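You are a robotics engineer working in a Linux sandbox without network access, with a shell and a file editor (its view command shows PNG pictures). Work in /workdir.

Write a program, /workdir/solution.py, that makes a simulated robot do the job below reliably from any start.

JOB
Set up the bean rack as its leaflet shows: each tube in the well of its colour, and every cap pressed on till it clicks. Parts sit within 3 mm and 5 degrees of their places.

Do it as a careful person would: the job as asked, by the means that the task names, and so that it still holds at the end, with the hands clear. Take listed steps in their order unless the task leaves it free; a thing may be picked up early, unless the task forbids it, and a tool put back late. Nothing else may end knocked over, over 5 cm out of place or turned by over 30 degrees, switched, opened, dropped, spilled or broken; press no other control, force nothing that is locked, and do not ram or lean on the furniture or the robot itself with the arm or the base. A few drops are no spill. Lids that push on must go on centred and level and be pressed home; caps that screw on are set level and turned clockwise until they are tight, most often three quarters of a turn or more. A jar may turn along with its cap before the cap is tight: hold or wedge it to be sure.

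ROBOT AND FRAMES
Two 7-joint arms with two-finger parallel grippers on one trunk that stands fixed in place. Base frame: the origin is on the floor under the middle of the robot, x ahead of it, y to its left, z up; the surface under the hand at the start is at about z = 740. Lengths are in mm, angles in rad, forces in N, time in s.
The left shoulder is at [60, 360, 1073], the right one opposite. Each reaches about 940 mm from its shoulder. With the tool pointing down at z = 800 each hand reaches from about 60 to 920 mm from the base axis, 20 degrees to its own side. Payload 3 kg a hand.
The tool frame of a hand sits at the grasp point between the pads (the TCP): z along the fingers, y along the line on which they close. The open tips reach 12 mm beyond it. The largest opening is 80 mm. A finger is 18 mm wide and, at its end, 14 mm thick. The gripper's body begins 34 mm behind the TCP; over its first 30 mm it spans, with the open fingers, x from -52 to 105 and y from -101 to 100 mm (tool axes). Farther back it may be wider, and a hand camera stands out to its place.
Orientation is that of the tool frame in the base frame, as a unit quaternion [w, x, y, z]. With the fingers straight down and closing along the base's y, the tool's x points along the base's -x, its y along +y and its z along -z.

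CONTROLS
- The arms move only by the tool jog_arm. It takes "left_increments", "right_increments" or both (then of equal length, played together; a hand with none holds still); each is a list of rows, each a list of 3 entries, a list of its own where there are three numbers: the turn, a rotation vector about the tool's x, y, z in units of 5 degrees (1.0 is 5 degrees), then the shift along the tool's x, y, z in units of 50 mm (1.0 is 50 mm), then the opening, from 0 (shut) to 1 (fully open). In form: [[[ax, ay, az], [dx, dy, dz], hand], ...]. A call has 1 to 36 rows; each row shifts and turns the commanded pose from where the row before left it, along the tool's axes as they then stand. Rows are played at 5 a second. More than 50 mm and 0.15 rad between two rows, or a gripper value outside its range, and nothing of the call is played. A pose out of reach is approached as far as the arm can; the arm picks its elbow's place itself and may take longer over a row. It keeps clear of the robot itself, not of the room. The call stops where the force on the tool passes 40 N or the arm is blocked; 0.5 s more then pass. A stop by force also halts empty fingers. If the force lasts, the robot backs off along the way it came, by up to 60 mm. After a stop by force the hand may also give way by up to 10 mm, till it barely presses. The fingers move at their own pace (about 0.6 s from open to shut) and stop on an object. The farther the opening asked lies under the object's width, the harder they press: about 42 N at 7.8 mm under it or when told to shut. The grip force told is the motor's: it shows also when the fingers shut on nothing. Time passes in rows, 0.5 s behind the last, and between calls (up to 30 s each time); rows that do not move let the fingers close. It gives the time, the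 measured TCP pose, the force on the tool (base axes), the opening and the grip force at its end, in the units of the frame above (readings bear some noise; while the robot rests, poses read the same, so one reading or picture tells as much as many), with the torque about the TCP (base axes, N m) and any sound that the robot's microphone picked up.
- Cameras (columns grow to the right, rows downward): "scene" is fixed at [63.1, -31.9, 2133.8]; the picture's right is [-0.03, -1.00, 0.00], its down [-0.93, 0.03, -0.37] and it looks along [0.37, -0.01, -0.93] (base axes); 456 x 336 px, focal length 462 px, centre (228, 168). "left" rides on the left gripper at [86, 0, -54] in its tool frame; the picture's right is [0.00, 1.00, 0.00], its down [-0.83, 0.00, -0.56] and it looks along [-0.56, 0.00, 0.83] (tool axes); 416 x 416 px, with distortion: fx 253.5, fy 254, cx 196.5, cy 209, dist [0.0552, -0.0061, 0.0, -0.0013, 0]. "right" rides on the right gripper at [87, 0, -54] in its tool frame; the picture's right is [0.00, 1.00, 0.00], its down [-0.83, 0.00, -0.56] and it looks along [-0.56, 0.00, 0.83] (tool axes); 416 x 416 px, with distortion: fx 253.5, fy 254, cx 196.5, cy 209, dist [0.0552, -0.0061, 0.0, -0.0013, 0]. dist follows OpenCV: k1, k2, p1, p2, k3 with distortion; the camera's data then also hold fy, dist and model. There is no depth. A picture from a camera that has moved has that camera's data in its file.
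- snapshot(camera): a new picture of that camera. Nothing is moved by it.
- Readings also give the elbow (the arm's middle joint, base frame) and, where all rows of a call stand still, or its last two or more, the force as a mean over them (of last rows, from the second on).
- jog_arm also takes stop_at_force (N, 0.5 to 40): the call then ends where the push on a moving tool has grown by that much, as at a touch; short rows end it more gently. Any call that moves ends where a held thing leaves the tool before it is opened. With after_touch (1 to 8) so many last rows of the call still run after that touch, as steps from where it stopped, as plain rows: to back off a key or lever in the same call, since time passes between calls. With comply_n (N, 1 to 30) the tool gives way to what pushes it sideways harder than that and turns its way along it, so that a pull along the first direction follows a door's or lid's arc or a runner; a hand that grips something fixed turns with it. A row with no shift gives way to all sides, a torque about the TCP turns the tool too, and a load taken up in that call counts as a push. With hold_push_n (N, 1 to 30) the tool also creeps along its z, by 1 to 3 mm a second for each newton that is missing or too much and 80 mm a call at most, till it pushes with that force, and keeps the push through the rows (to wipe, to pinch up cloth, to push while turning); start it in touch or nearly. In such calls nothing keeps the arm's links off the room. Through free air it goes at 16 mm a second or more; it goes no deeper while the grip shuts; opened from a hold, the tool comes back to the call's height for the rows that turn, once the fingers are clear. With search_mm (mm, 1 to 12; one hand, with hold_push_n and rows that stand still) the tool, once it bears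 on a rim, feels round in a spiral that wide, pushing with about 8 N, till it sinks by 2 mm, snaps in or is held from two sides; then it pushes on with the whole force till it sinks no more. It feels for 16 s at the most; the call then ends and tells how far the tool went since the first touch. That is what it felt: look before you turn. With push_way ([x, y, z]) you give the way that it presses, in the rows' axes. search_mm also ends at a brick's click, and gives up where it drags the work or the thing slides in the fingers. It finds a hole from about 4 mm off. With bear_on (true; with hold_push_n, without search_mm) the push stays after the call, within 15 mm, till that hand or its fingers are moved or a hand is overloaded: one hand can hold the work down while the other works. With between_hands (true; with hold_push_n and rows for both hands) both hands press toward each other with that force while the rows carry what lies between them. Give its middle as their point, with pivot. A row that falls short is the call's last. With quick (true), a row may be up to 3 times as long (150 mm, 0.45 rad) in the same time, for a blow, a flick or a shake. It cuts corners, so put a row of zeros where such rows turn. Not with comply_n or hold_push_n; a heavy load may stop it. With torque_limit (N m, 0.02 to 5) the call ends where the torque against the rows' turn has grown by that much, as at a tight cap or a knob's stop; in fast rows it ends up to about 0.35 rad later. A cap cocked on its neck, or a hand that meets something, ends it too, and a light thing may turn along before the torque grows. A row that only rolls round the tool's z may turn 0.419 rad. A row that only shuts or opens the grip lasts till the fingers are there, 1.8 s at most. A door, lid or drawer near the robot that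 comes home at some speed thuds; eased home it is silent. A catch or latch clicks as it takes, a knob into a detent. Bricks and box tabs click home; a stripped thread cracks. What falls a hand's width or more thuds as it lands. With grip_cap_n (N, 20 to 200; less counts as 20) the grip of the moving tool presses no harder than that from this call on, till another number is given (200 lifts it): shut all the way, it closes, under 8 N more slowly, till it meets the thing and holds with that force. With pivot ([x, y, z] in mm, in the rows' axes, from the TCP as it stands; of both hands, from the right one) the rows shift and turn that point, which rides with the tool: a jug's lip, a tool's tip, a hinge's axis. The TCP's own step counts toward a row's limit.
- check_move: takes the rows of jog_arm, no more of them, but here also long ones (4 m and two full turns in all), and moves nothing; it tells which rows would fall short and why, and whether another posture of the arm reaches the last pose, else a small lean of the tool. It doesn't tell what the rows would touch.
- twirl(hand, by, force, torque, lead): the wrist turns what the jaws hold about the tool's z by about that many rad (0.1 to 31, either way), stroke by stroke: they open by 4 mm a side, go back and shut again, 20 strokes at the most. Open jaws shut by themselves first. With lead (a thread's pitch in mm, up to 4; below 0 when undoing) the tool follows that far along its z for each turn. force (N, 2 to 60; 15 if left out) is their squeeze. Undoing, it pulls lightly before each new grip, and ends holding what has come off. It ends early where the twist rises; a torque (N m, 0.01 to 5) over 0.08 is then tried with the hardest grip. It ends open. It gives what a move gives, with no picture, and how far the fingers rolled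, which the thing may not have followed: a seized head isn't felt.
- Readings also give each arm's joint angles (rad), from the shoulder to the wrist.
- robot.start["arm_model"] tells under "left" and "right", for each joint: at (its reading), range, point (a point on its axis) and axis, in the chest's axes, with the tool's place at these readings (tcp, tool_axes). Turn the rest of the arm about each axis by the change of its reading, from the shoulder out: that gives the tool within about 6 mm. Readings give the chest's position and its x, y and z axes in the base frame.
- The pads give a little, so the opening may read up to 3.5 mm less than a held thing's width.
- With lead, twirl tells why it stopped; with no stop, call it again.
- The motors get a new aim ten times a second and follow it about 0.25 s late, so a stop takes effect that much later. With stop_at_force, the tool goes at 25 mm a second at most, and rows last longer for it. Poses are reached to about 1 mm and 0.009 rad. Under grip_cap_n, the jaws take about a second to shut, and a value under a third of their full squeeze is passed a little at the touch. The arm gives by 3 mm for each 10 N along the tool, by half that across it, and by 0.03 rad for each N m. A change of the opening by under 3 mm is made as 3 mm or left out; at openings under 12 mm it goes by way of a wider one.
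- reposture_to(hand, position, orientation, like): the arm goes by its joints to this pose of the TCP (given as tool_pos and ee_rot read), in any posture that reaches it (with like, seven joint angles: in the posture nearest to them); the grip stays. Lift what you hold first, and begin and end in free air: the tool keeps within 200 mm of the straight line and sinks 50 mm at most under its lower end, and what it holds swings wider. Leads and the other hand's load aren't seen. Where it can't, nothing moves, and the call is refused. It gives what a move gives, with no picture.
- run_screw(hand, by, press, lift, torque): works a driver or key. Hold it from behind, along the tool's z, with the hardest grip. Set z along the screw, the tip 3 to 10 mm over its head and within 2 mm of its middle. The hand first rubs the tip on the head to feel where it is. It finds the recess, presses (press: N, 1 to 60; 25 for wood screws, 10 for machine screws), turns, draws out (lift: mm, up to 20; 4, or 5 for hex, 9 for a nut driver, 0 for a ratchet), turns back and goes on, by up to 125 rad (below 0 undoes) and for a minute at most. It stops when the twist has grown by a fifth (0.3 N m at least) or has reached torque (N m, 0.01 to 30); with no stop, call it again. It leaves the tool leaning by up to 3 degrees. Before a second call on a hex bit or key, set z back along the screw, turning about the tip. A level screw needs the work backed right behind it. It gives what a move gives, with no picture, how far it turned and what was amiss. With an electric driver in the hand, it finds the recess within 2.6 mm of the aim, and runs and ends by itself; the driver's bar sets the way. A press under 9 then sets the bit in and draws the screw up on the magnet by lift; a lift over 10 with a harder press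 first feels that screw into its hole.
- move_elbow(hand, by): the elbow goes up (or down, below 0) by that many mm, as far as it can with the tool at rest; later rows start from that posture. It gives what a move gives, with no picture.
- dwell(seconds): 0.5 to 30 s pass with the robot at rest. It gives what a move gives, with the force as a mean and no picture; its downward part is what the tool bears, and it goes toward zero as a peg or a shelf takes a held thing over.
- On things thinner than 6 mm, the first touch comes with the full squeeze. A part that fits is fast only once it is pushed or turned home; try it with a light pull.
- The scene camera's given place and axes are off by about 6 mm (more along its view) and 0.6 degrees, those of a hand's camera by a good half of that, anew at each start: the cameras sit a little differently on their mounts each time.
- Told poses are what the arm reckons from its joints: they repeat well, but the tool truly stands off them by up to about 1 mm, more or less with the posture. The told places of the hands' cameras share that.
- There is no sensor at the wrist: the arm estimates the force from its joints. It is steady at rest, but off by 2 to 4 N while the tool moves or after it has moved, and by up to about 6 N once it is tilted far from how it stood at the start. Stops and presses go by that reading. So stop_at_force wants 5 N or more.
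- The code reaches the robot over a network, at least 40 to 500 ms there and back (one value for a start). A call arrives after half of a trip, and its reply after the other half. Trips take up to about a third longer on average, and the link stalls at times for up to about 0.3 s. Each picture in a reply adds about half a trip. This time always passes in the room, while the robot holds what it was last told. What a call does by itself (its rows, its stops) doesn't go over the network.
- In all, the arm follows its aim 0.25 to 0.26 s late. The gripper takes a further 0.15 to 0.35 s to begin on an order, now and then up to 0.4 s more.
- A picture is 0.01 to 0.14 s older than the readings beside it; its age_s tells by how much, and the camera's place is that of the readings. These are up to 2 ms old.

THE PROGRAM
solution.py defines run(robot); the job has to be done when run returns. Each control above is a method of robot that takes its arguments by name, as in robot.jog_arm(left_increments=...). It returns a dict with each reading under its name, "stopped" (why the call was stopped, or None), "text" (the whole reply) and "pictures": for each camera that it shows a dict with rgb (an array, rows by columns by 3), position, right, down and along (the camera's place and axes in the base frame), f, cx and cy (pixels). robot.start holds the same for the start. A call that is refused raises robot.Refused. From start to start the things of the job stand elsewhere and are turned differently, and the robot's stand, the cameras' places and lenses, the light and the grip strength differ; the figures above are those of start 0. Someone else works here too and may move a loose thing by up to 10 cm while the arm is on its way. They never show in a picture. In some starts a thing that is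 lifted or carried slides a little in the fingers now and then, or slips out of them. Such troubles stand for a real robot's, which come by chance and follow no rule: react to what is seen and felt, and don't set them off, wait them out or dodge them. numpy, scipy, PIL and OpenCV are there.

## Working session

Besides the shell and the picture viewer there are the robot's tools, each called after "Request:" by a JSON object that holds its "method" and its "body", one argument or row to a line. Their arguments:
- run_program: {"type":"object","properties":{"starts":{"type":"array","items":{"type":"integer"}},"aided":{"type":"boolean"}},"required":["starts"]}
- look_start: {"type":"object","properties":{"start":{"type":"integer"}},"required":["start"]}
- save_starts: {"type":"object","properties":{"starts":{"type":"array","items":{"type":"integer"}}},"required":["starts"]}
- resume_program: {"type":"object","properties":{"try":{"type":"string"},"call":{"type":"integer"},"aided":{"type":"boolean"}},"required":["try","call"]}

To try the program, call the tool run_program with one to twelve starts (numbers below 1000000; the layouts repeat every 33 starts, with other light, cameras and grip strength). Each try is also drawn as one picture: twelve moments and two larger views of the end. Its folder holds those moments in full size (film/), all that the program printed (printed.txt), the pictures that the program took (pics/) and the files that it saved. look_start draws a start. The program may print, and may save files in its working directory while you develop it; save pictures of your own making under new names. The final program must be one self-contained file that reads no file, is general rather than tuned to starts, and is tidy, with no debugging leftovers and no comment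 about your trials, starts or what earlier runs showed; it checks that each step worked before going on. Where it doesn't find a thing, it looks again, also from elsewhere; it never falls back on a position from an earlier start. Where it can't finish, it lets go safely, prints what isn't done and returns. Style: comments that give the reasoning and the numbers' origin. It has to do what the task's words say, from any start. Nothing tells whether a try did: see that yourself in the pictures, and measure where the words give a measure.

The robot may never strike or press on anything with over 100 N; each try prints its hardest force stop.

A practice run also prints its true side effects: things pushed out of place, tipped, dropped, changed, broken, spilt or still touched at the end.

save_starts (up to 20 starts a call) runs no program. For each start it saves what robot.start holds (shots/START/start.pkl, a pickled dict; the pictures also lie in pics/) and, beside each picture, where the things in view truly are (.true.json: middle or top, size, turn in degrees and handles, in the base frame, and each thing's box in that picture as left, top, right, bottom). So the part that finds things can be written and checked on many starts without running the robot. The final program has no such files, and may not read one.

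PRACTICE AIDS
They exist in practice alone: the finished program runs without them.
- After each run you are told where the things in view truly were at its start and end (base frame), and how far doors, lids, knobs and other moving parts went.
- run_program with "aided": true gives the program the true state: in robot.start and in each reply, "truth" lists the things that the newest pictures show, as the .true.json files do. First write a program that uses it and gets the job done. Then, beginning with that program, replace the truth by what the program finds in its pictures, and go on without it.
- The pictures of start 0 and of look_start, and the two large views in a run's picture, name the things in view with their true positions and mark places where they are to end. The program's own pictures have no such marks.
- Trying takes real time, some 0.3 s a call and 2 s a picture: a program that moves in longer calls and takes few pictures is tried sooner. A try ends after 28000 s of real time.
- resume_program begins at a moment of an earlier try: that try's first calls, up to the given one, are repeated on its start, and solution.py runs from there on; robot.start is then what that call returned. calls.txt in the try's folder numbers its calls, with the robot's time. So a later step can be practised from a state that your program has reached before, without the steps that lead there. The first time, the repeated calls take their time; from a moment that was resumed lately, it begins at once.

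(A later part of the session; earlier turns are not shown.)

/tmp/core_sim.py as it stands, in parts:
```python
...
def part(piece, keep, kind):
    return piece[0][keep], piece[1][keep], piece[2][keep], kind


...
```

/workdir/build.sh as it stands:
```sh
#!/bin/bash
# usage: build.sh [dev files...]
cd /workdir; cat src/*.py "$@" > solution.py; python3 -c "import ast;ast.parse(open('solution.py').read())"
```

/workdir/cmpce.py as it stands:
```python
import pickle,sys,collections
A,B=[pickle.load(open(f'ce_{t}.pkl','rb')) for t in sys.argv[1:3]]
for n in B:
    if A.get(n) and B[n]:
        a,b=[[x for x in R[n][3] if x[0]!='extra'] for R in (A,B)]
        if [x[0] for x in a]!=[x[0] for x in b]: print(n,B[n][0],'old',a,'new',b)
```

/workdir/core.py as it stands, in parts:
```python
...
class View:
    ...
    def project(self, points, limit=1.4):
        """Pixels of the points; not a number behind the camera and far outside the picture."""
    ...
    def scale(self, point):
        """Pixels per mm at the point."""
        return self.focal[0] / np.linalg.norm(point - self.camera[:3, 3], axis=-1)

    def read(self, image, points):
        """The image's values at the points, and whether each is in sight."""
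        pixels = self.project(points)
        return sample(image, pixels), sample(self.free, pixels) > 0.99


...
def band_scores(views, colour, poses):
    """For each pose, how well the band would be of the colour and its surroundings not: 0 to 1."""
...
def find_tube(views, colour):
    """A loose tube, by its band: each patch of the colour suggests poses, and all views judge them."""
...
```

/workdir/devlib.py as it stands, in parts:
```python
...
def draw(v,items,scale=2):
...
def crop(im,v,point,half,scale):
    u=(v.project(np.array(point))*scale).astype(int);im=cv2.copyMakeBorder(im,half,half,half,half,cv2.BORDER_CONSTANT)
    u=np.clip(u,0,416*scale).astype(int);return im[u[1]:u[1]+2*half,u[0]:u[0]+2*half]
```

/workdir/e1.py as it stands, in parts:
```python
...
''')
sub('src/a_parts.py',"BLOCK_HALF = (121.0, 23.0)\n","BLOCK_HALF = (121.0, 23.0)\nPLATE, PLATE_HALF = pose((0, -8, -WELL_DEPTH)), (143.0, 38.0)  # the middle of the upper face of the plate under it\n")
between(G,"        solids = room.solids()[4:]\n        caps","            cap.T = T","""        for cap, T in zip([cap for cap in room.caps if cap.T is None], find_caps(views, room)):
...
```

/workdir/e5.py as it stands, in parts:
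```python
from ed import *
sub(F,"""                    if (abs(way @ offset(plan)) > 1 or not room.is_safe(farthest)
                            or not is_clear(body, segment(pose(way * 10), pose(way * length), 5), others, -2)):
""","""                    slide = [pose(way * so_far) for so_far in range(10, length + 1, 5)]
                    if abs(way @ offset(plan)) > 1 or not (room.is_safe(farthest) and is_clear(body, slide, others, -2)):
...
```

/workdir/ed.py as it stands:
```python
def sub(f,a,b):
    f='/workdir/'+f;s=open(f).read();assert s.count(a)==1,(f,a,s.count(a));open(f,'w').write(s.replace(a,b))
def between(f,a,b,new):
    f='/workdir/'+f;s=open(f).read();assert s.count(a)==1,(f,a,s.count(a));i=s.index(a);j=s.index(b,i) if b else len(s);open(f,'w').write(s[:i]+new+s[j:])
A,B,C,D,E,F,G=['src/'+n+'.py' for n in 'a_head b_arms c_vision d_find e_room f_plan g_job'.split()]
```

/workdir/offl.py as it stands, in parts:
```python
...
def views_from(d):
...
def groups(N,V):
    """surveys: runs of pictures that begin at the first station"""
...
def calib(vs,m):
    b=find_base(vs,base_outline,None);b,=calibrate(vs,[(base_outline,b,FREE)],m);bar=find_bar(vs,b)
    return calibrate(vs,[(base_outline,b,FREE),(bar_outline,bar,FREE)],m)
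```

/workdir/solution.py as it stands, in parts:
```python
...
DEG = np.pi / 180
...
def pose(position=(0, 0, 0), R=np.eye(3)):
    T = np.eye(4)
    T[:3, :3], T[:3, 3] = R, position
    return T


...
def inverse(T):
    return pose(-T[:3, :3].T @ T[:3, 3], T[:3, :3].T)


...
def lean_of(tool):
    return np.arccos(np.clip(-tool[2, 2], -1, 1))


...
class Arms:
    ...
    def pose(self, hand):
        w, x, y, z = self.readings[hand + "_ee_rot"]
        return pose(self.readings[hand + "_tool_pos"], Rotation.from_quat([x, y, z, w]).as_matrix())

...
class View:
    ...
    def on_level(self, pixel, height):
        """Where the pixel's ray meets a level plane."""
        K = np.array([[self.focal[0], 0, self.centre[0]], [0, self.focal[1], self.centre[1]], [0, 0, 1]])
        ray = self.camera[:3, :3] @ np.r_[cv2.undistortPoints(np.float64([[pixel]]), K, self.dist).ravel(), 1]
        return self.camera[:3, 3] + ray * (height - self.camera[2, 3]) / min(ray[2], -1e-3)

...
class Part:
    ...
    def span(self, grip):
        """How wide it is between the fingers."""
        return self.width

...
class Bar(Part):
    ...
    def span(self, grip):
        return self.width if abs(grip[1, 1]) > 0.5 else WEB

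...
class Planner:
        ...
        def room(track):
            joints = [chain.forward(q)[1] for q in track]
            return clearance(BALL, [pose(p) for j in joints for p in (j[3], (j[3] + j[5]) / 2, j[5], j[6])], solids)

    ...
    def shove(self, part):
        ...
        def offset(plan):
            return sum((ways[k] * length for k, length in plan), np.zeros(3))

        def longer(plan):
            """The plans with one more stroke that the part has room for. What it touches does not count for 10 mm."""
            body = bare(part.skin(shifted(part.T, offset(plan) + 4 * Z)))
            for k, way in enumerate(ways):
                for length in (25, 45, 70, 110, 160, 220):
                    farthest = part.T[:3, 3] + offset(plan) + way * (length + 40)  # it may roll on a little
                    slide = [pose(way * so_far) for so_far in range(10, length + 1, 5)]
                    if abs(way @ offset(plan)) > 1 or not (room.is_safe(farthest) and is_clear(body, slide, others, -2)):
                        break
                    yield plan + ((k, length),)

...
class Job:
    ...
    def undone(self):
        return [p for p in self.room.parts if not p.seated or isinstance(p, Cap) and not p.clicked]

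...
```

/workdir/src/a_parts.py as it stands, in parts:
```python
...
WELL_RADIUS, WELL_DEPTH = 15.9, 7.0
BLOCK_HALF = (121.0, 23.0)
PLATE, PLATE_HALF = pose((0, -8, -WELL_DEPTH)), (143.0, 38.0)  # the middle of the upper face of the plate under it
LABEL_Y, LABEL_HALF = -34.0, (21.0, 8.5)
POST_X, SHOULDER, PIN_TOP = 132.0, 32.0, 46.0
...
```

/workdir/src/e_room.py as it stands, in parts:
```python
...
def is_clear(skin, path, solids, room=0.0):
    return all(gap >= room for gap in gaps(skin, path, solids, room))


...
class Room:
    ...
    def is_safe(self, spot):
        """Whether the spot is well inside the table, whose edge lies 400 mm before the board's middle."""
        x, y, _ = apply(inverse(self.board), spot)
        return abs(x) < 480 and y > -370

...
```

```bash
cd /workdir && python3 - <<'E'
from ed import *
sub('src/a_parts.py',"PLATE, PLATE_HALF = pose((0, -8, -WELL_DEPTH)), (143.0, 38.0)  # the middle of the upper face of the plate under it\n","PLATE, PLATE_HALF = pose((0, -8, -WELL_DEPTH)), (143.0, 38.0)  # the upper face of the plate under the block\n")
sub(F,"""                    slide = [pose(way * so_far) for so_far in range(10, length + 1, 5)]
                    if abs(way @ offset(plan)) > 1 or not (room.is_safe(farthest) and is_clear(body, slide, others, -2)):
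""","""                    if (abs(way @ offset(plan)) > 1 or not room.is_safe(farthest)
                            or not is_clear(body, [pose(way * mm) for mm in range(10, length + 1, 5)], others, -2)):
""")
E
./build.sh && awk 'length>120{print FILENAME": "FNR": "length}' solution.py; python3 -m py_compile solution.py && wc -l solution.py && diff <(cat bak/src_final_b/*.py) solution.py | grep -c '^[<>]'; grep -n -i "open(\|pickle\|truth\|environ\|start [0-9]\|dbg\|trial" solution.py; diff <(cat bak/src_final_b/e_room.py bak/src_final_b/g_job.py) <(cat src/e_room.py src/g_job.py); export OMP_NUM_THREADS=1; timeout 500 python3 capeval.py 1,1 s2 new2; python3 cmpce.py old new2 | sed 's/np.float64//g' | cut -c1-260
```

```text
solution.py: 1461: 122
2267 solution.py
162
114c114
<         """How wide it is between the fingers, for a grip or its inverse."""
---
>         """How wide it is between the fingers."""
116a117,120
>     def pinched_axes(self, grip):
>         """1 for those of its axes that may lie on the fingers' closing line."""
>         return self.is_round, 1, 0
> 
119c123
<         across = unit(grip[1, :3] * (self.is_round, 1, 0))
---
>         across = unit(grip[1, :3] * self.pinched_axes(grip))
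145a150,153
>     def uphill(self):
>         """The turn about its z that makes its x point uphill."""
>         return pose(R=axes(Z, self.T[2, :3] + 1e-3 * X))
> 
148,149c156
<         first = pose(R=axes(Z, self.T[2, :3] + 1e-3 * X)) if self.is_round else np.eye(4)  # x points uphill
<         spins = np.array(self.spins())
---
>         first, spins = self.uphill() if self.is_round else np.eye(4), np.array(self.spins())
153a161,165
> def on_its_side(R):
>     """The rotation nearest to R whose z is level."""
>     return turn(swing(R[:, 2], unit(R[:, 2] * (1, 1, 0)))) @ R
> 
> 
207c219
<         return super().resting(R) if abs(R[2, 2]) > 0.7 else turn(swing(R[:, 2], unit(R[:, 2] * (1, 1, 0)))) @ R
---
>         return super().resting(R) if abs(R[2, 2]) > 0.7 else on_its_side(R)
236a249,268
>     def grasps(self):
>         """Where it lies on its side along something tall, it can still be pinched by its ends, over the rim.
> 
>         That costs more than any other hold, as it is only good for laying the cap down elsewhere.
>         """
>         return super().grasps() + [(45, self.uphill() @ spin @ pose(X * (CAP_BORE - 2), axes(-X, side * Y)))
>                                    for spin in self.spins() for side in (-1, 1)]
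> 
>     def by_its_ends(self, grip):
>         return abs(grip[1, 2]) > 0.7
> 
>     def span(self, grip):
>         return 2 * CAP_HALF if self.by_its_ends(grip) else self.width
> 
>     def pinched_axes(self, grip):
>         return Z if self.by_its_ends(grip) else X + Y
> 
>     def resting(self, R):
>         return on_its_side(R) if self.hand and self.by_its_ends(self.grip) else super().resting(R)
> 
418c450,451
<             if room.leaflet is not None and all(part.hand or part.T is not None for part in room.parts):
---
>             # What has failed twice may have been mistaken for something else.
>             if room.leaflet is not None and all(p.hand or p.T is not None and p.failures < 2 for p in self.undone()):
456,458c489,490
<         solids = room.solids()[4:]
<         caps = find_caps(views, board, lambda spot: min(s.distance(spot) for s in solids) < 7)
<         for cap, T in zip([cap for cap in room.caps if cap.T is None], caps):
---
>         missing = [cap for cap in room.caps if cap.T is None]
>         for cap, T in zip(missing, find_caps(views, room, len(missing))):
738a771
>         at_rest = pose(place[:3, 3], part.resting(place[:3, :3]))
740,741c773
<         part.T = pose(place[:3, 3], part.resting(place[:3, :3]))
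<         part.T = shifted(part.T, Z * (part.skin(place)[:, 2].min() - part.skin(part.T)[:, 2].min()))
---
>         part.T = shifted(at_rest, Z * (part.skin(place)[:, 2].min() - part.skin(at_rest)[:, 2].min()))
surveys 121 caps 531 {'miss': 11, 'false': 11, 'off': 1, 'extra': 1} cpu 5.0
40 017_start68 old [('miss', [664.0, -279.0, 765.0], 0), ('miss', [532.0, -266.0, 765.0], 0), ('miss', [497.0, -23.0, 758.0], 35), ('miss', [586.0, -186.0, 765.0], 0), ('miss', [660.0, -81.0, 765.0], 0), ('miss', [654.0, -366.0, 749.0], 0)] new [('miss', [664.
210 025_start1019 old [('miss', [420.0, -110.0, 749.0], 1), ('false', [348.0, -550.0, 759.0], (-0.4))] new []
```

```bash
cd /workdir && sed -n 1461p solution.py && python3 - <<'E'
from ed import *
sub(G,"""            # What has failed twice may have been mistaken for something else.
            if room.leaflet is not None and all(p.hand or p.T is not None and p.failures < 2 for p in self.undone()):
""","""            found = room.leaflet is not None and all(part.hand or part.T is not None for part in room.parts)
            if found and all(part.failures < 2 for part in self.undone()):  # else something may be mistaken for a part
""")
E
```

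```text
                by_span.setdefault(part.span(inverse(grasp)), []).append((cost + (lean_of(tool) / (25 * DEG)) ** 2, tool))
```

```bash
cd /workdir && python3 - <<'E'
from ed import *
sub(F,"""                by_span.setdefault(part.span(inverse(grasp)), []).append((cost + (lean_of(tool) / (25 * DEG)) ** 2, tool))
""","""                cost += (lean_of(tool) / (25 * DEG)) ** 2
                by_span.setdefault(part.span(inverse(grasp)), []).append((cost, tool))
""")
E
./build.sh && awk 'length>120{print FILENAME": "FNR": "length}' solution.py; python3 -m py_compile solution.py && cp solution.py bak/final_c.py && rm -rf bak/src_final_c && cp -r src bak/src_final_c; OMP_NUM_THREADS=1 timeout 200 python3 sim.py 27,32 v | cut -c1-200
```

```text
32 21s e413 bas:Ry90l0 >y90l0 gui:Ry90l0 >y90l0 red:Ly-89l0 [y-100l45]Ry97l52 R >y105l0 R yel:Ly-60l0 >y-90l0 gre:Ly-0l0 [y-100l15]Ry87l77 R >y90l0 blu:Ly-60l0 >y-105l0 pur:Ly-90l12 [y60l60]Ry88l61 >y
27! 34s e445 ROOM(bas) SHOVEly-178l35[841.5   3.4 781.5] bas:Ly-88l6 >y-88l6 gui:Ly-88l0 >y-88l0 red:Ly1l0 [y-90l45]Ry90l45 >y92l0 yel:Ly-30l0 >y-88l0 gre:Ly-60l0 >y-88l0 blu:Ly92l0 [y-100l30]Ry92l64 
```

Request:
{"method": "run_program", "body": {
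  "starts": [1044,1045,1046,1047,1048,1049,1050,1051,1052,1053,1054,1055]
}}

```text
start 1044: the program ran to its end; ended at 802 s after 373 calls; force stops 0; side effects: none; picture: runs/033_start1044/film.png
truly, at the start (base frame, mm): bean rack base middle [722.0, 39.0, 788.0], turned 96.0 degrees; oak guide bar middle [564.0, 21.0, 770.0], turned -89.0 degrees; red bean tube middle [441.0, 186.0, 755.0], turned -92.0 degrees; yellow bean tube middle [753.0, 219.0, 803.0], turned -116.0 degrees; green bean tube middle [490.0, 73.0, 788.0], turned -119.0 degrees; blue bean tube middle [655.0, 282.0, 803.0], turned -180.0 degrees; purple bean tube middle [760.0, 274.0, 803.0], turned 70.0 degrees; tube cap middle [608.0, -217.0, 765.0], turned -17.0 degrees; tube cap middle [732.0, -280.0, 758.0], turned -155.0 degrees; tube cap middle [624.0, -111.0, 765.0], turned -167.0 degrees; tube cap middle [495.0, 20.0, 758.0], turned -82.0 degrees; tube cap middle [534.0, -202.0, 765.0], turned 148.0 degrees; rack parts board middle [639.0, 22.0, 752.0], turned -89.0 degrees; bean rack leaflet middle [898.0, -330.0, 873.0], turned -92.0 degrees
truly, at the end (base frame, mm): bean rack base middle [339.0, 19.0, 772.0], turned 91.0 degrees; oak guide bar middle [334.0, 19.0, 797.0], turned -89.0 degrees; red bean tube middle [334.0, -81.0, 800.0], turned 34.0 degrees; yellow bean tube middle [335.0, -30.0, 799.0], turned 171.0 degrees; green bean tube middle [335.0, 20.0, 800.0], turned -147.0 degrees; blue bean tube middle [333.0, 69.0, 800.0], turned 136.0 degrees; purple bean tube middle [333.0, 119.0, 800.0], turned 13.0 degrees; tube cap middle [335.0, 20.0, 842.0], turned 28.0 degrees; tube cap middle [333.0, 119.0, 842.0], turned -162.0 degrees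; tube cap middle [335.0, -30.0, 842.0], turned -152.0 degrees; tube cap middle [334.0, -81.0, 842.0], turned -36.0 degrees; tube cap middle [333.0, 69.0, 842.0], turned -166.0 degrees; red napkin middle [603.0, -479.0, 748.0], its own corners [[572.0, -352.0, 741.0], [641.0, -534.0, 754.0], [619.0, -432.0, 755.0], [730.0, -485.0, 749.0]], 36% lying open
Trouble: arange: cannot compute length
Trouble: the purple tube was not found
The rack is set up, and all five caps have clicked.

start 1045: the program ran to its end; ended at 593 s after 272 calls; force stops 0; side effects: none; picture: runs/033_start1045/film.png
truly, at the start (base frame, mm): bean rack base middle [801.0, 89.0, 788.0], turned -89.0 degrees; oak guide bar middle [667.0, 87.0, 770.0], turned -89.0 degrees; red bean tube middle [547.0, 312.0, 755.0], turned 99.0 degrees; yellow bean tube middle [827.0, 358.0, 803.0], turned 94.0 degrees; green bean tube middle [722.0, 203.0, 804.0], turned -20.0 degrees; blue bean tube middle [735.0, 449.0, 755.0], turned -176.0 degrees; purple bean tube middle [746.0, 284.0, 803.0], turned -80.0 degrees; tube cap middle [713.0, -105.0, 765.0], turned 83.0 degrees; tube cap middle [755.0, -193.0, 765.0], turned 169.0 degrees; tube cap middle [835.0, -175.0, 765.0], turned -163.0 degrees; tube cap middle [631.0, -115.0, 765.0], turned -83.0 degrees; tube cap middle [720.0, 117.0, 765.0], turned 2.0 degrees; rack parts board middle [742.0, 88.0, 752.0], turned -89.0 degrees; red napkin middle [703.0, -379.0, 748.0], its own corners [[672.0, -252.0, 741.0], [741.0, -434.0, 754.0], [719.0, -332.0, 755.0], [830.0, -385.0, 749.0]], 36% lying open
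truly, at the end (base frame, mm): bean rack base middle [432.0, 8.0, 772.0], turned -90.0 degrees; oak guide bar middle [439.0, 9.0, 797.0], turned -90.0 degrees; red bean tube middle [438.0, 110.0, 800.0], turned -123.0 degrees; yellow bean tube middle [438.0, 59.0, 800.0], turned 49.0 degrees; green bean tube middle [439.0, 9.0, 800.0], turned -66.0 degrees; blue bean tube middle [440.0, -41.0, 800.0], turned -78.0 degrees; purple bean tube middle [440.0, -90.0, 799.0], turned -122.0 degrees; tube cap middle [439.0, 9.0, 842.0], turned 114.0 degrees; tube cap middle [438.0, 59.0, 842.0], turned 168.0 degrees; tube cap middle [440.0, -90.0, 842.0], turned -116.0 degrees; tube cap middle [438.0, 110.0, 842.0], turned -68.0 degrees; tube cap middle [440.0, -41.0, 842.0], turned -28.0 degrees; red napkin middle [703.0, -379.0, 748.0], its own corners [[672.0, -252.0, 741.0], [741.0, -434.0, 754.0], [719.0, -332.0, 755.0], [830.0, -385.0, 749.0]], 36% lying open
The rack is set up, and all five caps have clicked.

start 1046: the program ran to its end; ended at 575 s after 284 calls; force stops 0; side effects: none; picture: runs/033_start1046/film.png
truly, at the start (base frame, mm): bean rack base middle [688.0, 14.0, 788.0], turned -91.0 degrees; oak guide bar middle [554.0, 17.0, 770.0], turned -91.0 degrees; red bean tube middle [483.0, 151.0, 788.0], turned 74.0 degrees; yellow bean tube middle [750.0, 214.0, 803.0], turned -162.0 degrees; green bean tube middle [537.0, 229.0, 804.0], turned 158.0 degrees; blue bean tube middle [755.0, 298.0, 803.0], turned 1.0 degrees; purple bean tube middle [699.0, 248.0, 803.0], turned -126.0 degrees; tube cap middle [710.0, -177.0, 765.0], turned 89.0 degrees; tube cap middle [672.0, -289.0, 757.0], turned -108.0 degrees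; tube cap middle [657.0, -184.0, 765.0], turned 87.0 degrees; tube cap middle [535.0, -286.0, 757.0], turned -130.0 degrees; tube cap middle [572.0, -174.0, 765.0], turned -36.0 degrees; rack parts board middle [629.0, 15.0, 752.0], turned -91.0 degrees
truly, at the end (base frame, mm): bean rack base middle [317.0, -2.0, 772.0], turned -91.0 degrees; oak guide bar middle [323.0, -2.0, 797.0], turned -91.0 degrees; red bean tube middle [325.0, 98.0, 799.0], turned 10.0 degrees; yellow bean tube middle [324.0, 49.0, 800.0], turned -179.0 degrees; green bean tube middle [323.0, -2.0, 800.0], turned 125.0 degrees; blue bean tube middle [322.0, -52.0, 800.0], turned -91.0 degrees; purple bean tube middle [320.0, -103.0, 800.0], turned -167.0 degrees; tube cap middle [325.0, 98.0, 842.0], turned 146.0 degrees; tube cap middle [320.0, -103.0, 842.0], turned -120.0 degrees; tube cap middle [324.0, 49.0, 842.0], turned 139.0 degrees; tube cap middle [322.0, -52.0, 842.0], turned -104.0 degrees; tube cap middle [323.0, -2.0, 842.0], turned 7.0 degrees; red napkin middle [603.0, -479.0, 748.0], its own corners [[572.0, -352.0, 741.0], [641.0, -534.0, 754.0], [619.0, -432.0, 755.0], [730.0, -485.0, 749.0]], 36% lying open
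Trouble: the purple tube has left the fingers
The rack is set up, and all five caps have clicked.

start 1047: the program ran to its end; ended at 598 s after 255 calls; force stops 0; side effects: none; picture: runs/033_start1047/film.png
truly, at the start (base frame, mm): bean rack base middle [699.0, 50.0, 788.0], turned -90.0 degrees; oak guide bar middle [565.0, 50.0, 770.0], turned -90.0 degrees; red bean tube middle [523.0, 256.0, 804.0], turned -22.0 degrees; yellow bean tube middle [758.0, 268.0, 803.0], turned 60.0 degrees; green bean tube middle [624.0, 112.0, 804.0], turned -158.0 degrees; blue bean tube middle [643.0, 320.0, 803.0], turned 86.0 degrees; purple bean tube middle [825.0, 148.0, 755.0], turned -92.0 degrees; tube cap middle [657.0, -138.0, 765.0], turned -28.0 degrees; tube cap middle [644.0, -220.0, 765.0], turned 61.0 degrees; tube cap middle [738.0, -197.0, 765.0], turned 95.0 degrees; tube cap middle [529.0, -137.0, 765.0], turned -128.0 degrees; tube cap middle [503.0, -235.0, 757.0], turned 148.0 degrees; red napkin middle [603.0, -429.0, 748.0], its own corners [[572.0, -302.0, 741.0], [641.0, -484.0, 754.0], [619.0, -382.0, 755.0], [730.0, -435.0, 749.0]], 36% lying open; rack parts board middle [640.0, 50.0, 752.0], turned -90.0 degrees
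truly, at the end (base frame, mm): bean rack base middle [330.0, 0.0, 772.0], turned -90.0 degrees; oak guide bar middle [336.0, 1.0, 797.0], turned -90.0 degrees; red bean tube middle [336.0, 101.0, 800.0], turned -55.0 degrees; yellow bean tube middle [335.0, 51.0, 800.0], turned 33.0 degrees; green bean tube middle [335.0, 1.0, 800.0], turned 170.0 degrees; blue bean tube middle [335.0, -50.0, 800.0], turned 38.0 degrees; purple bean tube middle [336.0, -99.0, 800.0], turned -111.0 degrees; tube cap middle [336.0, 101.0, 842.0], turned 14.0 degrees; tube cap middle [335.0, 51.0, 842.0], turned 109.0 degrees; tube cap middle [335.0, -50.0, 842.0], turned 152.0 degrees; tube cap middle [335.0, 1.0, 842.0], turned -100.0 degrees; tube cap middle [336.0, -99.0, 842.0], turned -175.0 degrees; red napkin middle [603.0, -429.0, 748.0], its own corners [[572.0, -302.0, 741.0], [641.0, -484.0, 754.0], [619.0, -382.0, 755.0], [730.0, -435.0, 749.0]], 36% lying open
The rack is set up, and all five caps have clicked.

start 1048: the program ran to its end; ended at 547 s after 258 calls; force stops 0; side effects: none; picture: runs/033_start1048/film.png
truly, at the start (base frame, mm): bean rack base middle [747.0, -16.0, 788.0], turned -89.0 degrees; oak guide bar middle [613.0, -18.0, 770.0], turned -89.0 degrees; red bean tube middle [534.0, 236.0, 788.0], turned 53.0 degrees; yellow bean tube middle [874.0, 73.0, 755.0], turned -90.0 degrees; green bean tube middle [658.0, 213.0, 804.0], turned 172.0 degrees; blue bean tube middle [833.0, 19.0, 788.0], turned -174.0 degrees; purple bean tube middle [707.0, 262.0, 803.0], turned 157.0 degrees; tube cap middle [776.0, -206.0, 765.0], turned 91.0 degrees; tube cap middle [781.0, -284.0, 765.0], turned -59.0 degrees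; tube cap middle [662.0, -197.0, 765.0], turned 1.0 degrees; tube cap middle [545.0, -83.0, 757.0], turned -152.0 degrees; tube cap middle [673.0, -128.0, 765.0], turned 175.0 degrees; rack parts board middle [688.0, -17.0, 752.0], turned -89.0 degrees; red napkin middle [653.0, -479.0, 748.0], its own corners [[622.0, -352.0, 741.0], [691.0, -534.0, 754.0], [669.0, -432.0, 755.0], [780.0, -485.0, 749.0]], 36% lying open; bean rack leaflet middle [946.0, -257.0, 873.0], turned -91.0 degrees
truly, at the end (base frame, mm): bean rack base middle [378.0, 3.0, 772.0], turned -89.0 degrees; oak guide bar middle [384.0, 3.0, 797.0], turned -89.0 degrees; red bean tube middle [382.0, 104.0, 800.0], turned 22.0 degrees; yellow bean tube middle [383.0, 54.0, 800.0], turned -168.0 degrees; green bean tube middle [384.0, 3.0, 800.0], turned 159.0 degrees; blue bean tube middle [384.0, -47.0, 800.0], turned -126.0 degrees; purple bean tube middle [386.0, -96.0, 800.0], turned 108.0 degrees; tube cap middle [386.0, -96.0, 842.0], turned 148.0 degrees; tube cap middle [384.0, -47.0, 842.0], turned 6.0 degrees; tube cap middle [383.0, 54.0, 842.0], turned 33.0 degrees; tube cap middle [382.0, 104.0, 842.0], turned 156.0 degrees; tube cap middle [384.0, 3.0, 842.0], turned -168.0 degrees
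The rack is set up, and all five caps have clicked.

start 1049: the program ran to its end; ended at 874 s after 421 calls; force stops 1, the hardest at 40 N; side effects: none; picture: runs/033_start1049/film.png
truly, at the start (base frame, mm): bean rack base middle [699.0, 50.0, 788.0], turned -90.0 degrees; oak guide bar middle [565.0, 50.0, 770.0], turned -90.0 degrees; red bean tube middle [616.0, 241.0, 804.0], turned -55.0 degrees; yellow bean tube middle [734.0, 271.0, 803.0], turned 142.0 degrees; green bean tube middle [516.0, 389.0, 755.0], turned -169.0 degrees; blue bean tube middle [751.0, 330.0, 803.0], turned 117.0 degrees; purple bean tube middle [687.0, 410.0, 755.0], turned -13.0 degrees; tube cap middle [703.0, -286.0, 749.0], turned 124.0 degrees; tube cap middle [626.0, -301.0, 749.0], turned 134.0 degrees; tube cap middle [783.0, 117.0, 758.0], turned -3.0 degrees; tube cap middle [542.0, -220.0, 765.0], turned 154.0 degrees; tube cap middle [663.0, -145.0, 765.0], turned 71.0 degrees; rack parts board middle [640.0, 50.0, 752.0], turned -90.0 degrees; bean rack leaflet middle [909.0, -214.0, 873.0], turned -88.0 degrees; red napkin middle [603.0, -429.0, 748.0], its own corners [[572.0, -302.0, 741.0], [641.0, -484.0, 754.0], [619.0, -382.0, 755.0], [730.0, -435.0, 749.0]], 36% lying open
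truly, at the end (base frame, mm): bean rack base middle [329.0, 0.0, 772.0], turned -90.0 degrees; oak guide bar middle [334.0, 0.0, 797.0], turned -90.0 degrees; red bean tube middle [334.0, 100.0, 800.0], turned -84.0 degrees; yellow bean tube middle [334.0, 50.0, 800.0], turned 112.0 degrees; green bean tube middle [334.0, 0.0, 800.0], turned -124.0 degrees; blue bean tube middle [334.0, -50.0, 800.0], turned 12.0 degrees; purple bean tube middle [335.0, -100.0, 800.0], turned 180.0 degrees; tube cap middle [335.0, -100.0, 842.0], turned -110.0 degrees; tube cap middle [334.0, 0.0, 842.0], turned -105.0 degrees; tube cap middle [334.0, -50.0, 842.0], turned -123.0 degrees; tube cap middle [334.0, 50.0, 842.0], turned -160.0 degrees; tube cap middle [334.0, 100.0, 842.0], turned 117.0 degrees; red napkin middle [603.0, -429.0, 748.0], its own corners [[572.0, -302.0, 741.0], [641.0, -484.0, 754.0], [619.0, -382.0, 755.0], [730.0, -435.0, 749.0]], 36% lying open
Trouble: the guide bar has left the fingers
Trouble: the green tube has left the fingers
Trouble: the purple tube has left the fingers
The rack is set up, and all five caps have clicked.

start 1050: the program ran to its end; ended at 996 s after 457 calls; force stops 0; side effects: none; picture: runs/033_start1050/film.png
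truly, at the start (base frame, mm): bean rack base middle [801.0, 2.0, 788.0], turned -88.0 degrees; oak guide bar middle [667.0, -2.0, 770.0], turned -88.0 degrees; red bean tube middle [562.0, 78.0, 755.0], turned 91.0 degrees; yellow bean tube middle [845.0, 212.0, 803.0], turned 3.0 degrees; green bean tube middle [618.0, 179.0, 804.0], turned 96.0 degrees; blue bean tube middle [798.0, 346.0, 755.0], turned -178.0 degrees; purple bean tube middle [790.0, 188.0, 803.0], turned 74.0 degrees; tube cap middle [566.0, -61.0, 749.0], turned -12.0 degrees; tube cap middle [836.0, -247.0, 765.0], turned -69.0 degrees; tube cap middle [708.0, -279.0, 765.0], turned 76.0 degrees; tube cap middle [594.0, -311.0, 749.0], turned -106.0 degrees; tube cap middle [604.0, -205.0, 758.0], turned 144.0 degrees; rack parts board middle [742.0, 0.0, 752.0], turned -88.0 degrees; red napkin middle [703.0, -479.0, 748.0], its own corners [[672.0, -352.0, 741.0], [741.0, -534.0, 754.0], [719.0, -432.0, 755.0], [830.0, -485.0, 749.0]], 36% lying open; bean rack leaflet middle [1009.0, -251.0, 873.0], turned -89.0 degrees
truly, at the end (base frame, mm): bean rack base middle [399.0, 15.0, 772.0], turned -89.0 degrees; oak guide bar middle [405.0, 16.0, 797.0], turned -89.0 degrees; red bean tube middle [403.0, 116.0, 800.0], turned -100.0 degrees; yellow bean tube middle [403.0, 65.0, 799.0], turned -56.0 degrees; green bean tube middle [406.0, 16.0, 800.0], turned -30.0 degrees; blue bean tube middle [407.0, -34.0, 800.0], turned 80.0 degrees; purple bean tube middle [407.0, -85.0, 800.0], turned 31.0 degrees; tube cap middle [403.0, 65.0, 842.0], turned -16.0 degrees; tube cap middle [407.0, -34.0, 842.0], turned -23.0 degrees; tube cap middle [406.0, 16.0, 842.0], turned 123.0 degrees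; tube cap middle [407.0, -85.0, 842.0], turned 154.0 degrees; tube cap middle [403.0, 116.0, 842.0], turned -135.0 degrees
Trouble: the base has left the fingers
Trouble: the guide bar is not where it was
Trouble: the green tube has left the fingers
Trouble: the cap for the yellow tube has left the fingers
The rack is set up, and all five caps have clicked.

start 1051: the program ran to its end; ended at 1208 s after 524 calls; force stops 1, the hardest at 40 N; side effects: none; picture: runs/033_start1051/film.png
truly, at the start (base frame, mm): bean rack base middle [699.0, 50.0, 788.0], turned -90.0 degrees; oak guide bar middle [565.0, 50.0, 770.0], turned -90.0 degrees; red bean tube middle [596.0, 398.0, 755.0], turned -6.0 degrees; yellow bean tube middle [833.0, 57.0, 755.0], turned 91.0 degrees; green bean tube middle [522.0, 254.0, 804.0], turned 56.0 degrees; blue bean tube middle [732.0, 399.0, 755.0], turned 178.0 degrees; purple bean tube middle [743.0, 261.0, 803.0], turned 170.0 degrees; tube cap middle [725.0, -140.0, 765.0], turned 90.0 degrees; tube cap middle [497.0, -143.0, 758.0], turned -138.0 degrees; tube cap middle [543.0, -253.0, 758.0], turned 167.0 degrees; tube cap middle [464.0, -41.0, 749.0], turned -85.0 degrees; tube cap middle [604.0, -230.0, 765.0], turned 30.0 degrees; rack parts board middle [640.0, 50.0, 752.0], turned -90.0 degrees; red napkin middle [603.0, -429.0, 748.0], its own corners [[572.0, -302.0, 741.0], [641.0, -484.0, 754.0], [619.0, -382.0, 755.0], [730.0, -435.0, 749.0]], 36% lying open; bean rack leaflet middle [889.0, -267.0, 873.0], turned -89.0 degrees
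truly, at the end (base frame, mm): bean rack base middle [330.0, 1.0, 772.0], turned -90.0 degrees; oak guide bar middle [336.0, 0.0, 797.0], turned -90.0 degrees; red bean tube middle [336.0, 100.0, 800.0], turned -153.0 degrees; yellow bean tube middle [336.0, 51.0, 800.0], turned -19.0 degrees; green bean tube middle [335.0, 0.0, 800.0], turned 11.0 degrees; blue bean tube middle [336.0, -49.0, 800.0], turned 48.0 degrees; purple bean tube middle [335.0, -100.0, 800.0], turned 109.0 degrees; tube cap middle [336.0, 51.0, 842.0], turned 164.0 degrees; tube cap middle [336.0, 100.0, 842.0], turned -70.0 degrees; tube cap middle [336.0, -49.0, 842.0], turned 167.0 degrees; tube cap middle [335.0, -100.0, 842.0], turned 100.0 degrees; tube cap middle [335.0, 0.0, 842.0], turned 75.0 degrees; red napkin middle [603.0, -429.0, 748.0], its own corners [[572.0, -302.0, 741.0], [641.0, -484.0, 754.0], [619.0, -382.0, 755.0], [730.0, -435.0, 749.0]], 36% lying open; bean rack leaflet middle [889.0, -267.0, 873.0], turned -89.0 degrees
Trouble: the blue tube has left the fingers
Trouble: the cap for the green tube is not where it was
Trouble: the fingers missed the cap for the blue tube
Trouble: the cap for the blue tube is not where it was
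Trouble: the fingers missed the cap for the blue tube
The rack is set up, and all five caps have clicked.

start 1052: the program ran to its end; ended at 1338 s after 578 calls; force stops 0; side effects: none; picture: runs/033_start1052/film.png
truly, at the start (base frame, mm): bean rack base middle [699.0, 50.0, 788.0], turned -90.0 degrees; oak guide bar middle [565.0, 50.0, 770.0], turned -90.0 degrees; red bean tube middle [461.0, 114.0, 788.0], turned 7.0 degrees; yellow bean tube middle [688.0, 271.0, 803.0], turned -152.0 degrees; green bean tube middle [459.0, 234.0, 788.0], turned 134.0 degrees; blue bean tube middle [623.0, 78.0, 804.0], turned -21.0 degrees; purple bean tube middle [845.0, 281.0, 755.0], turned -90.0 degrees; tube cap middle [785.0, 128.0, 757.0], turned 80.0 degrees; tube cap middle [526.0, -173.0, 765.0], turned 17.0 degrees; tube cap middle [498.0, -4.0, 758.0], turned 44.0 degrees; tube cap middle [507.0, -234.0, 758.0], turned 72.0 degrees; tube cap middle [497.0, -100.0, 758.0], turned 21.0 degrees; bean rack leaflet middle [899.0, -182.0, 873.0], turned -89.0 degrees; rack parts board middle [640.0, 50.0, 752.0], turned -90.0 degrees; red napkin middle [603.0, -429.0, 748.0], its own corners [[572.0, -302.0, 741.0], [641.0, -484.0, 754.0], [619.0, -382.0, 755.0], [730.0, -435.0, 749.0]], 36% lying open
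truly, at the end (base frame, mm): bean rack base middle [345.0, -50.0, 772.0], turned -90.0 degrees; oak guide bar middle [351.0, -50.0, 797.0], turned -90.0 degrees; red bean tube middle [352.0, 51.0, 800.0], turned -37.0 degrees; yellow bean tube middle [351.0, 0.0, 800.0], turned 177.0 degrees; green bean tube middle [351.0, -50.0, 800.0], turned 89.0 degrees; blue bean tube middle [429.0, 350.0, 788.0], turned -20.0 degrees; purple bean tube middle [350.0, -150.0, 800.0], turned -133.0 degrees; tube cap middle [350.0, -150.0, 842.0], turned -25.0 degrees; tube cap middle [351.0, -50.0, 842.0], turned 34.0 degrees; tube cap middle [352.0, 50.0, 842.0], turned -7.0 degrees; tube cap middle [507.0, -234.0, 758.0], turned 72.0 degrees; tube cap middle [351.0, 0.0, 842.0], turned -42.0 degrees; red napkin middle [603.0, -429.0, 748.0], its own corners [[572.0, -302.0, 741.0], [641.0, -484.0, 754.0], [619.0, -382.0, 755.0], [730.0, -435.0, 749.0]], 36% lying open
Trouble: the base has left the fingers
Trouble: the blue tube was not found
Trouble: the blue tube was not found
Trouble: the blue tube was not found
Trouble: the blue tube was not found
Trouble: the blue tube was not found
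Not done: blue tube, cap for the blue tube

start 1053: the program ran to its end; ended at 570 s after 273 calls; force stops 0; side effects: none; picture: runs/033_start1053/film.png
truly, at the start (base frame, mm): bean rack base middle [812.0, 46.0, 787.0], turned 2.0 degrees; oak guide bar middle [628.0, -24.0, 770.0], turned -90.0 degrees; red bean tube middle [511.0, 63.0, 755.0], turned -90.0 degrees; yellow bean tube middle [818.0, 242.0, 803.0], turned -69.0 degrees; green bean tube middle [616.0, 207.0, 804.0], turned 31.0 degrees; blue bean tube middle [777.0, 170.0, 803.0], turned -16.0 degrees; purple bean tube middle [687.0, -51.0, 804.0], turned 123.0 degrees; tube cap middle [775.0, -205.0, 765.0], turned -126.0 degrees; tube cap middle [700.0, -289.0, 765.0], turned -47.0 degrees; tube cap middle [627.0, -246.0, 765.0], turned 163.0 degrees; tube cap middle [560.0, 2.0, 758.0], turned 39.0 degrees; tube cap middle [690.0, -110.0, 765.0], turned -47.0 degrees; rack parts board middle [703.0, -24.0, 752.0], turned -90.0 degrees; bean rack leaflet middle [951.0, -295.0, 873.0], turned -89.0 degrees; red napkin middle [653.0, -479.0, 748.0], its own corners [[622.0, -352.0, 741.0], [691.0, -534.0, 754.0], [669.0, -432.0, 755.0], [780.0, -485.0, 749.0]], 36% lying open
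truly, at the end (base frame, mm): bean rack base middle [391.0, 3.0, 772.0], turned -91.0 degrees; oak guide bar middle [397.0, 4.0, 797.0], turned -91.0 degrees; red bean tube middle [398.0, 104.0, 800.0], turned -34.0 degrees; yellow bean tube middle [398.0, 53.0, 800.0], turned -125.0 degrees; green bean tube middle [397.0, 4.0, 800.0], turned 1.0 degrees; blue bean tube middle [397.0, -46.0, 800.0], turned -48.0 degrees; purple bean tube middle [396.0, -96.0, 800.0], turned 150.0 degrees; tube cap middle [397.0, -46.0, 842.0], turned -82.0 degrees; tube cap middle [396.0, -96.0, 842.0], turned -4.0 degrees; tube cap middle [397.0, 4.0, 842.0], turned -168.0 degrees; tube cap middle [398.0, 104.0, 842.0], turned -13.0 degrees; tube cap middle [398.0, 53.0, 842.0], turned 16.0 degrees
The rack is set up, and all five caps have clicked.

start 1054: the program ran to its end; ended at 554 s after 278 calls; force stops 0; side effects: none; picture: runs/033_start1054/film.png
truly, at the start (base frame, mm): bean rack base middle [708.0, -63.0, 788.0], turned -89.0 degrees; oak guide bar middle [574.0, -66.0, 770.0], turned -89.0 degrees; red bean tube middle [445.0, 45.0, 755.0], turned -88.0 degrees; yellow bean tube middle [716.0, 141.0, 803.0], turned -66.0 degrees; green bean tube middle [455.0, 199.0, 755.0], turned 93.0 degrees; blue bean tube middle [841.0, 104.0, 755.0], turned 94.0 degrees; purple bean tube middle [830.0, 14.0, 755.0], turned -91.0 degrees; tube cap middle [581.0, -243.0, 765.0], turned 14.0 degrees; tube cap middle [642.0, -243.0, 765.0], turned 88.0 degrees; tube cap middle [507.0, -184.0, 757.0], turned 146.0 degrees; tube cap middle [510.0, -259.0, 757.0], turned -63.0 degrees; tube cap middle [699.0, -327.0, 765.0], turned -52.0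 degrees; red napkin middle [603.0, -529.0, 748.0], its own corners [[572.0, -402.0, 741.0], [641.0, -584.0, 754.0], [619.0, -482.0, 755.0], [730.0, -535.0, 749.0]], 36% lying open; bean rack leaflet middle [913.0, -318.0, 873.0], turned -89.0 degrees; rack parts board middle [649.0, -65.0, 752.0], turned -89.0 degrees
truly, at the end (base frame, mm): bean rack base middle [338.0, 3.0, 772.0], turned -89.0 degrees; oak guide bar middle [344.0, 4.0, 797.0], turned -89.0 degrees; red bean tube middle [341.0, 103.0, 800.0], turned -10.0 degrees; yellow bean tube middle [343.0, 54.0, 800.0], turned -98.0 degrees; green bean tube middle [344.0, 4.0, 800.0], turned -173.0 degrees; blue bean tube middle [345.0, -46.0, 800.0], turned -3.0 degrees; purple bean tube middle [346.0, -96.0, 800.0], turned -160.0 degrees; tube cap middle [344.0, 4.0, 842.0], turned 61.0 degrees; tube cap middle [345.0, -46.0, 842.0], turned 119.0 degrees; tube cap middle [341.0, 103.0, 842.0], turned -137.0 degrees; tube cap middle [343.0, 54.0, 842.0], turned 15.0 degrees; tube cap middle [346.0, -96.0, 842.0], turned -10.0 degrees
The rack is set up, and all five caps have clicked.

start 1055: the program ran to its end; ended at 666 s after 327 calls; force stops 0; side effects: none; picture: runs/033_start1055/film.png
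truly, at the start (base frame, mm): bean rack base middle [701.0, -56.0, 788.0], turned -90.0 degrees; oak guide bar middle [567.0, -57.0, 770.0], turned -90.0 degrees; red bean tube middle [575.0, 298.0, 755.0], turned 1.0 degrees; yellow bean tube middle [761.0, 160.0, 803.0], turned 148.0 degrees; green bean tube middle [442.0, 196.0, 755.0], turned 90.0 degrees; blue bean tube middle [754.0, 232.0, 803.0], turned -150.0 degrees; purple bean tube middle [646.0, 297.0, 755.0], turned -180.0 degrees; tube cap middle [729.0, -246.0, 765.0], turned 90.0 degrees; tube cap middle [715.0, -304.0, 765.0], turned 12.0 degrees; tube cap middle [625.0, -213.0, 765.0], turned 174.0 degrees; tube cap middle [522.0, -302.0, 765.0], turned -39.0 degrees; tube cap middle [527.0, -242.0, 765.0], turned 180.0 degrees; rack parts board middle [642.0, -57.0, 752.0], turned -90.0 degrees; red napkin middle [603.0, -529.0, 748.0], its own corners [[572.0, -402.0, 741.0], [641.0, -584.0, 754.0], [619.0, -482.0, 755.0], [730.0, -535.0, 749.0]], 36% lying open; bean rack leaflet middle [893.0, -305.0, 873.0], turned -90.0 degrees
truly, at the end (base frame, mm): bean rack base middle [330.0, -9.0, 772.0], turned -90.0 degrees; oak guide bar middle [336.0, -8.0, 797.0], turned -90.0 degrees; red bean tube middle [336.0, 92.0, 800.0], turned -116.0 degrees; yellow bean tube middle [335.0, 42.0, 800.0], turned 73.0 degrees; green bean tube middle [336.0, -8.0, 800.0], turned -101.0 degrees; blue bean tube middle [336.0, -58.0, 800.0], turned 150.0 degrees; purple bean tube middle [336.0, -108.0, 800.0], turned 12.0 degrees; tube cap middle [335.0, 42.0, 842.0], turned 165.0 degrees; tube cap middle [336.0, -108.0, 842.0], turned 58.0 degrees; tube cap middle [336.0, 92.0, 842.0], turned -132.0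 degrees; tube cap middle [336.0, -58.0, 842.0], turned -150.0 degrees; bean rack leaflet middle [893.0, -305.0, 873.0], turned -90.0 degrees
Trouble: the fingers missed the cap for the red tube
The rack is set up, and all five caps have clicked.
```

```bash
cd /workdir && cat > t53.py <<'E'
from offl import *
N,V,get,m=views_from('runs/033_start1052');G=groups(N,V)
print([[len(x) for x in g] for g in G])
vs=[get(n) for n in G[0][0]];b=calib(vs,m);pickle.dump(m,open('m1052.pkl','wb'))
vs=[get(n) for n in G[2][0]+G[2][1]];P=np.array((429,350,790.))
near=sorted([v for v in vs if v.read(v.free,P)[1]],key=lambda v:-v.scale(P))[:7]
ims=[crop(draw(v,[],2),v,P,100,2) for v in near]
pm=[crop(cv2.resize(np.dstack([v.paint['blue']*255]*3).astype(np.uint8),None,fx=2,fy=2),v,P,100,2) for v in near]
cv2.imwrite('m.png',np.vstack([np.hstack(ims),np.hstack(pm)]))
_st=core.settle_tube
def st(v,c,T):
    r=_st(v,c,T);print('  ',T[:3,3],T[2,2].round(1),'->',r.T[:3,3],round(r.share,2),r.points,band_scores(v,c,[T,r.T]).round(2).tolist());return r
core.settle_tube=st
print(find_tube(vs,'blue'));print('true',band_scores(vs,'blue',[pose((429,350,787.5))]).round(2).tolist())
for v in near:
    u=v.project(P+Z*8).round().astype(int);c=v.rgb[u[1]-1:u[1]+2,u[0]-1:u[0]+2].mean((0,1));print(v.n,v.hand,round(v.scale(P),2),c,cv2.cvtColor(((c+3)/258).astype(np.float32)[None,None],cv2.COLOR_RGB2HSV).round(2).ravel().tolist())
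E
OMP_NUM_THREADS=1 python3 t53.py
```

```text
[[14, 0], [14, 8], [14, 8], [14, 8], [14, 8], [14, 8], [14, 8]]
   [422.5 338.1 787.5] 1.0 -> [428.2 350.7 789.9] 0.36 160 [0.15, 0.16]
   [445.1 298.5 803.5] 1.0 -> [437.4 321.1 803.3] 0.14 199 [0.09, 0.1]
   [418.8 335.8 771. ] 0.0 -> [416.5 345.9 769.6] 0.08 226 [0.07, 0.04]
   [422.4 356.9 771. ] 0.0 -> [416.4 367.9 766.3] 0.12 218 [0.07, 0.05]
   [432.4 345.4 755. ] 0.0 -> [435.8 340.4 763. ] 0.06 273 [0.05, 0.05]
None
true [0.14]
271 left 0.73 [87.8 77.4 66.6] [30.790000915527344, 0.23000000417232513, 0.3499999940395355]
267 left 0.73 [194.2 182.4 170. ] [30.829999923706055, 0.11999999731779099, 0.7599999904632568]
228 left 0.66 [69.  54.6 45.2] [23.549999237060547, 0.33000001311302185, 0.2800000011920929]
248 right 0.31 [ 84.3  90.8 114.6] [227.2100067138672, 0.25999999046325684, 0.46000000834465027]
```

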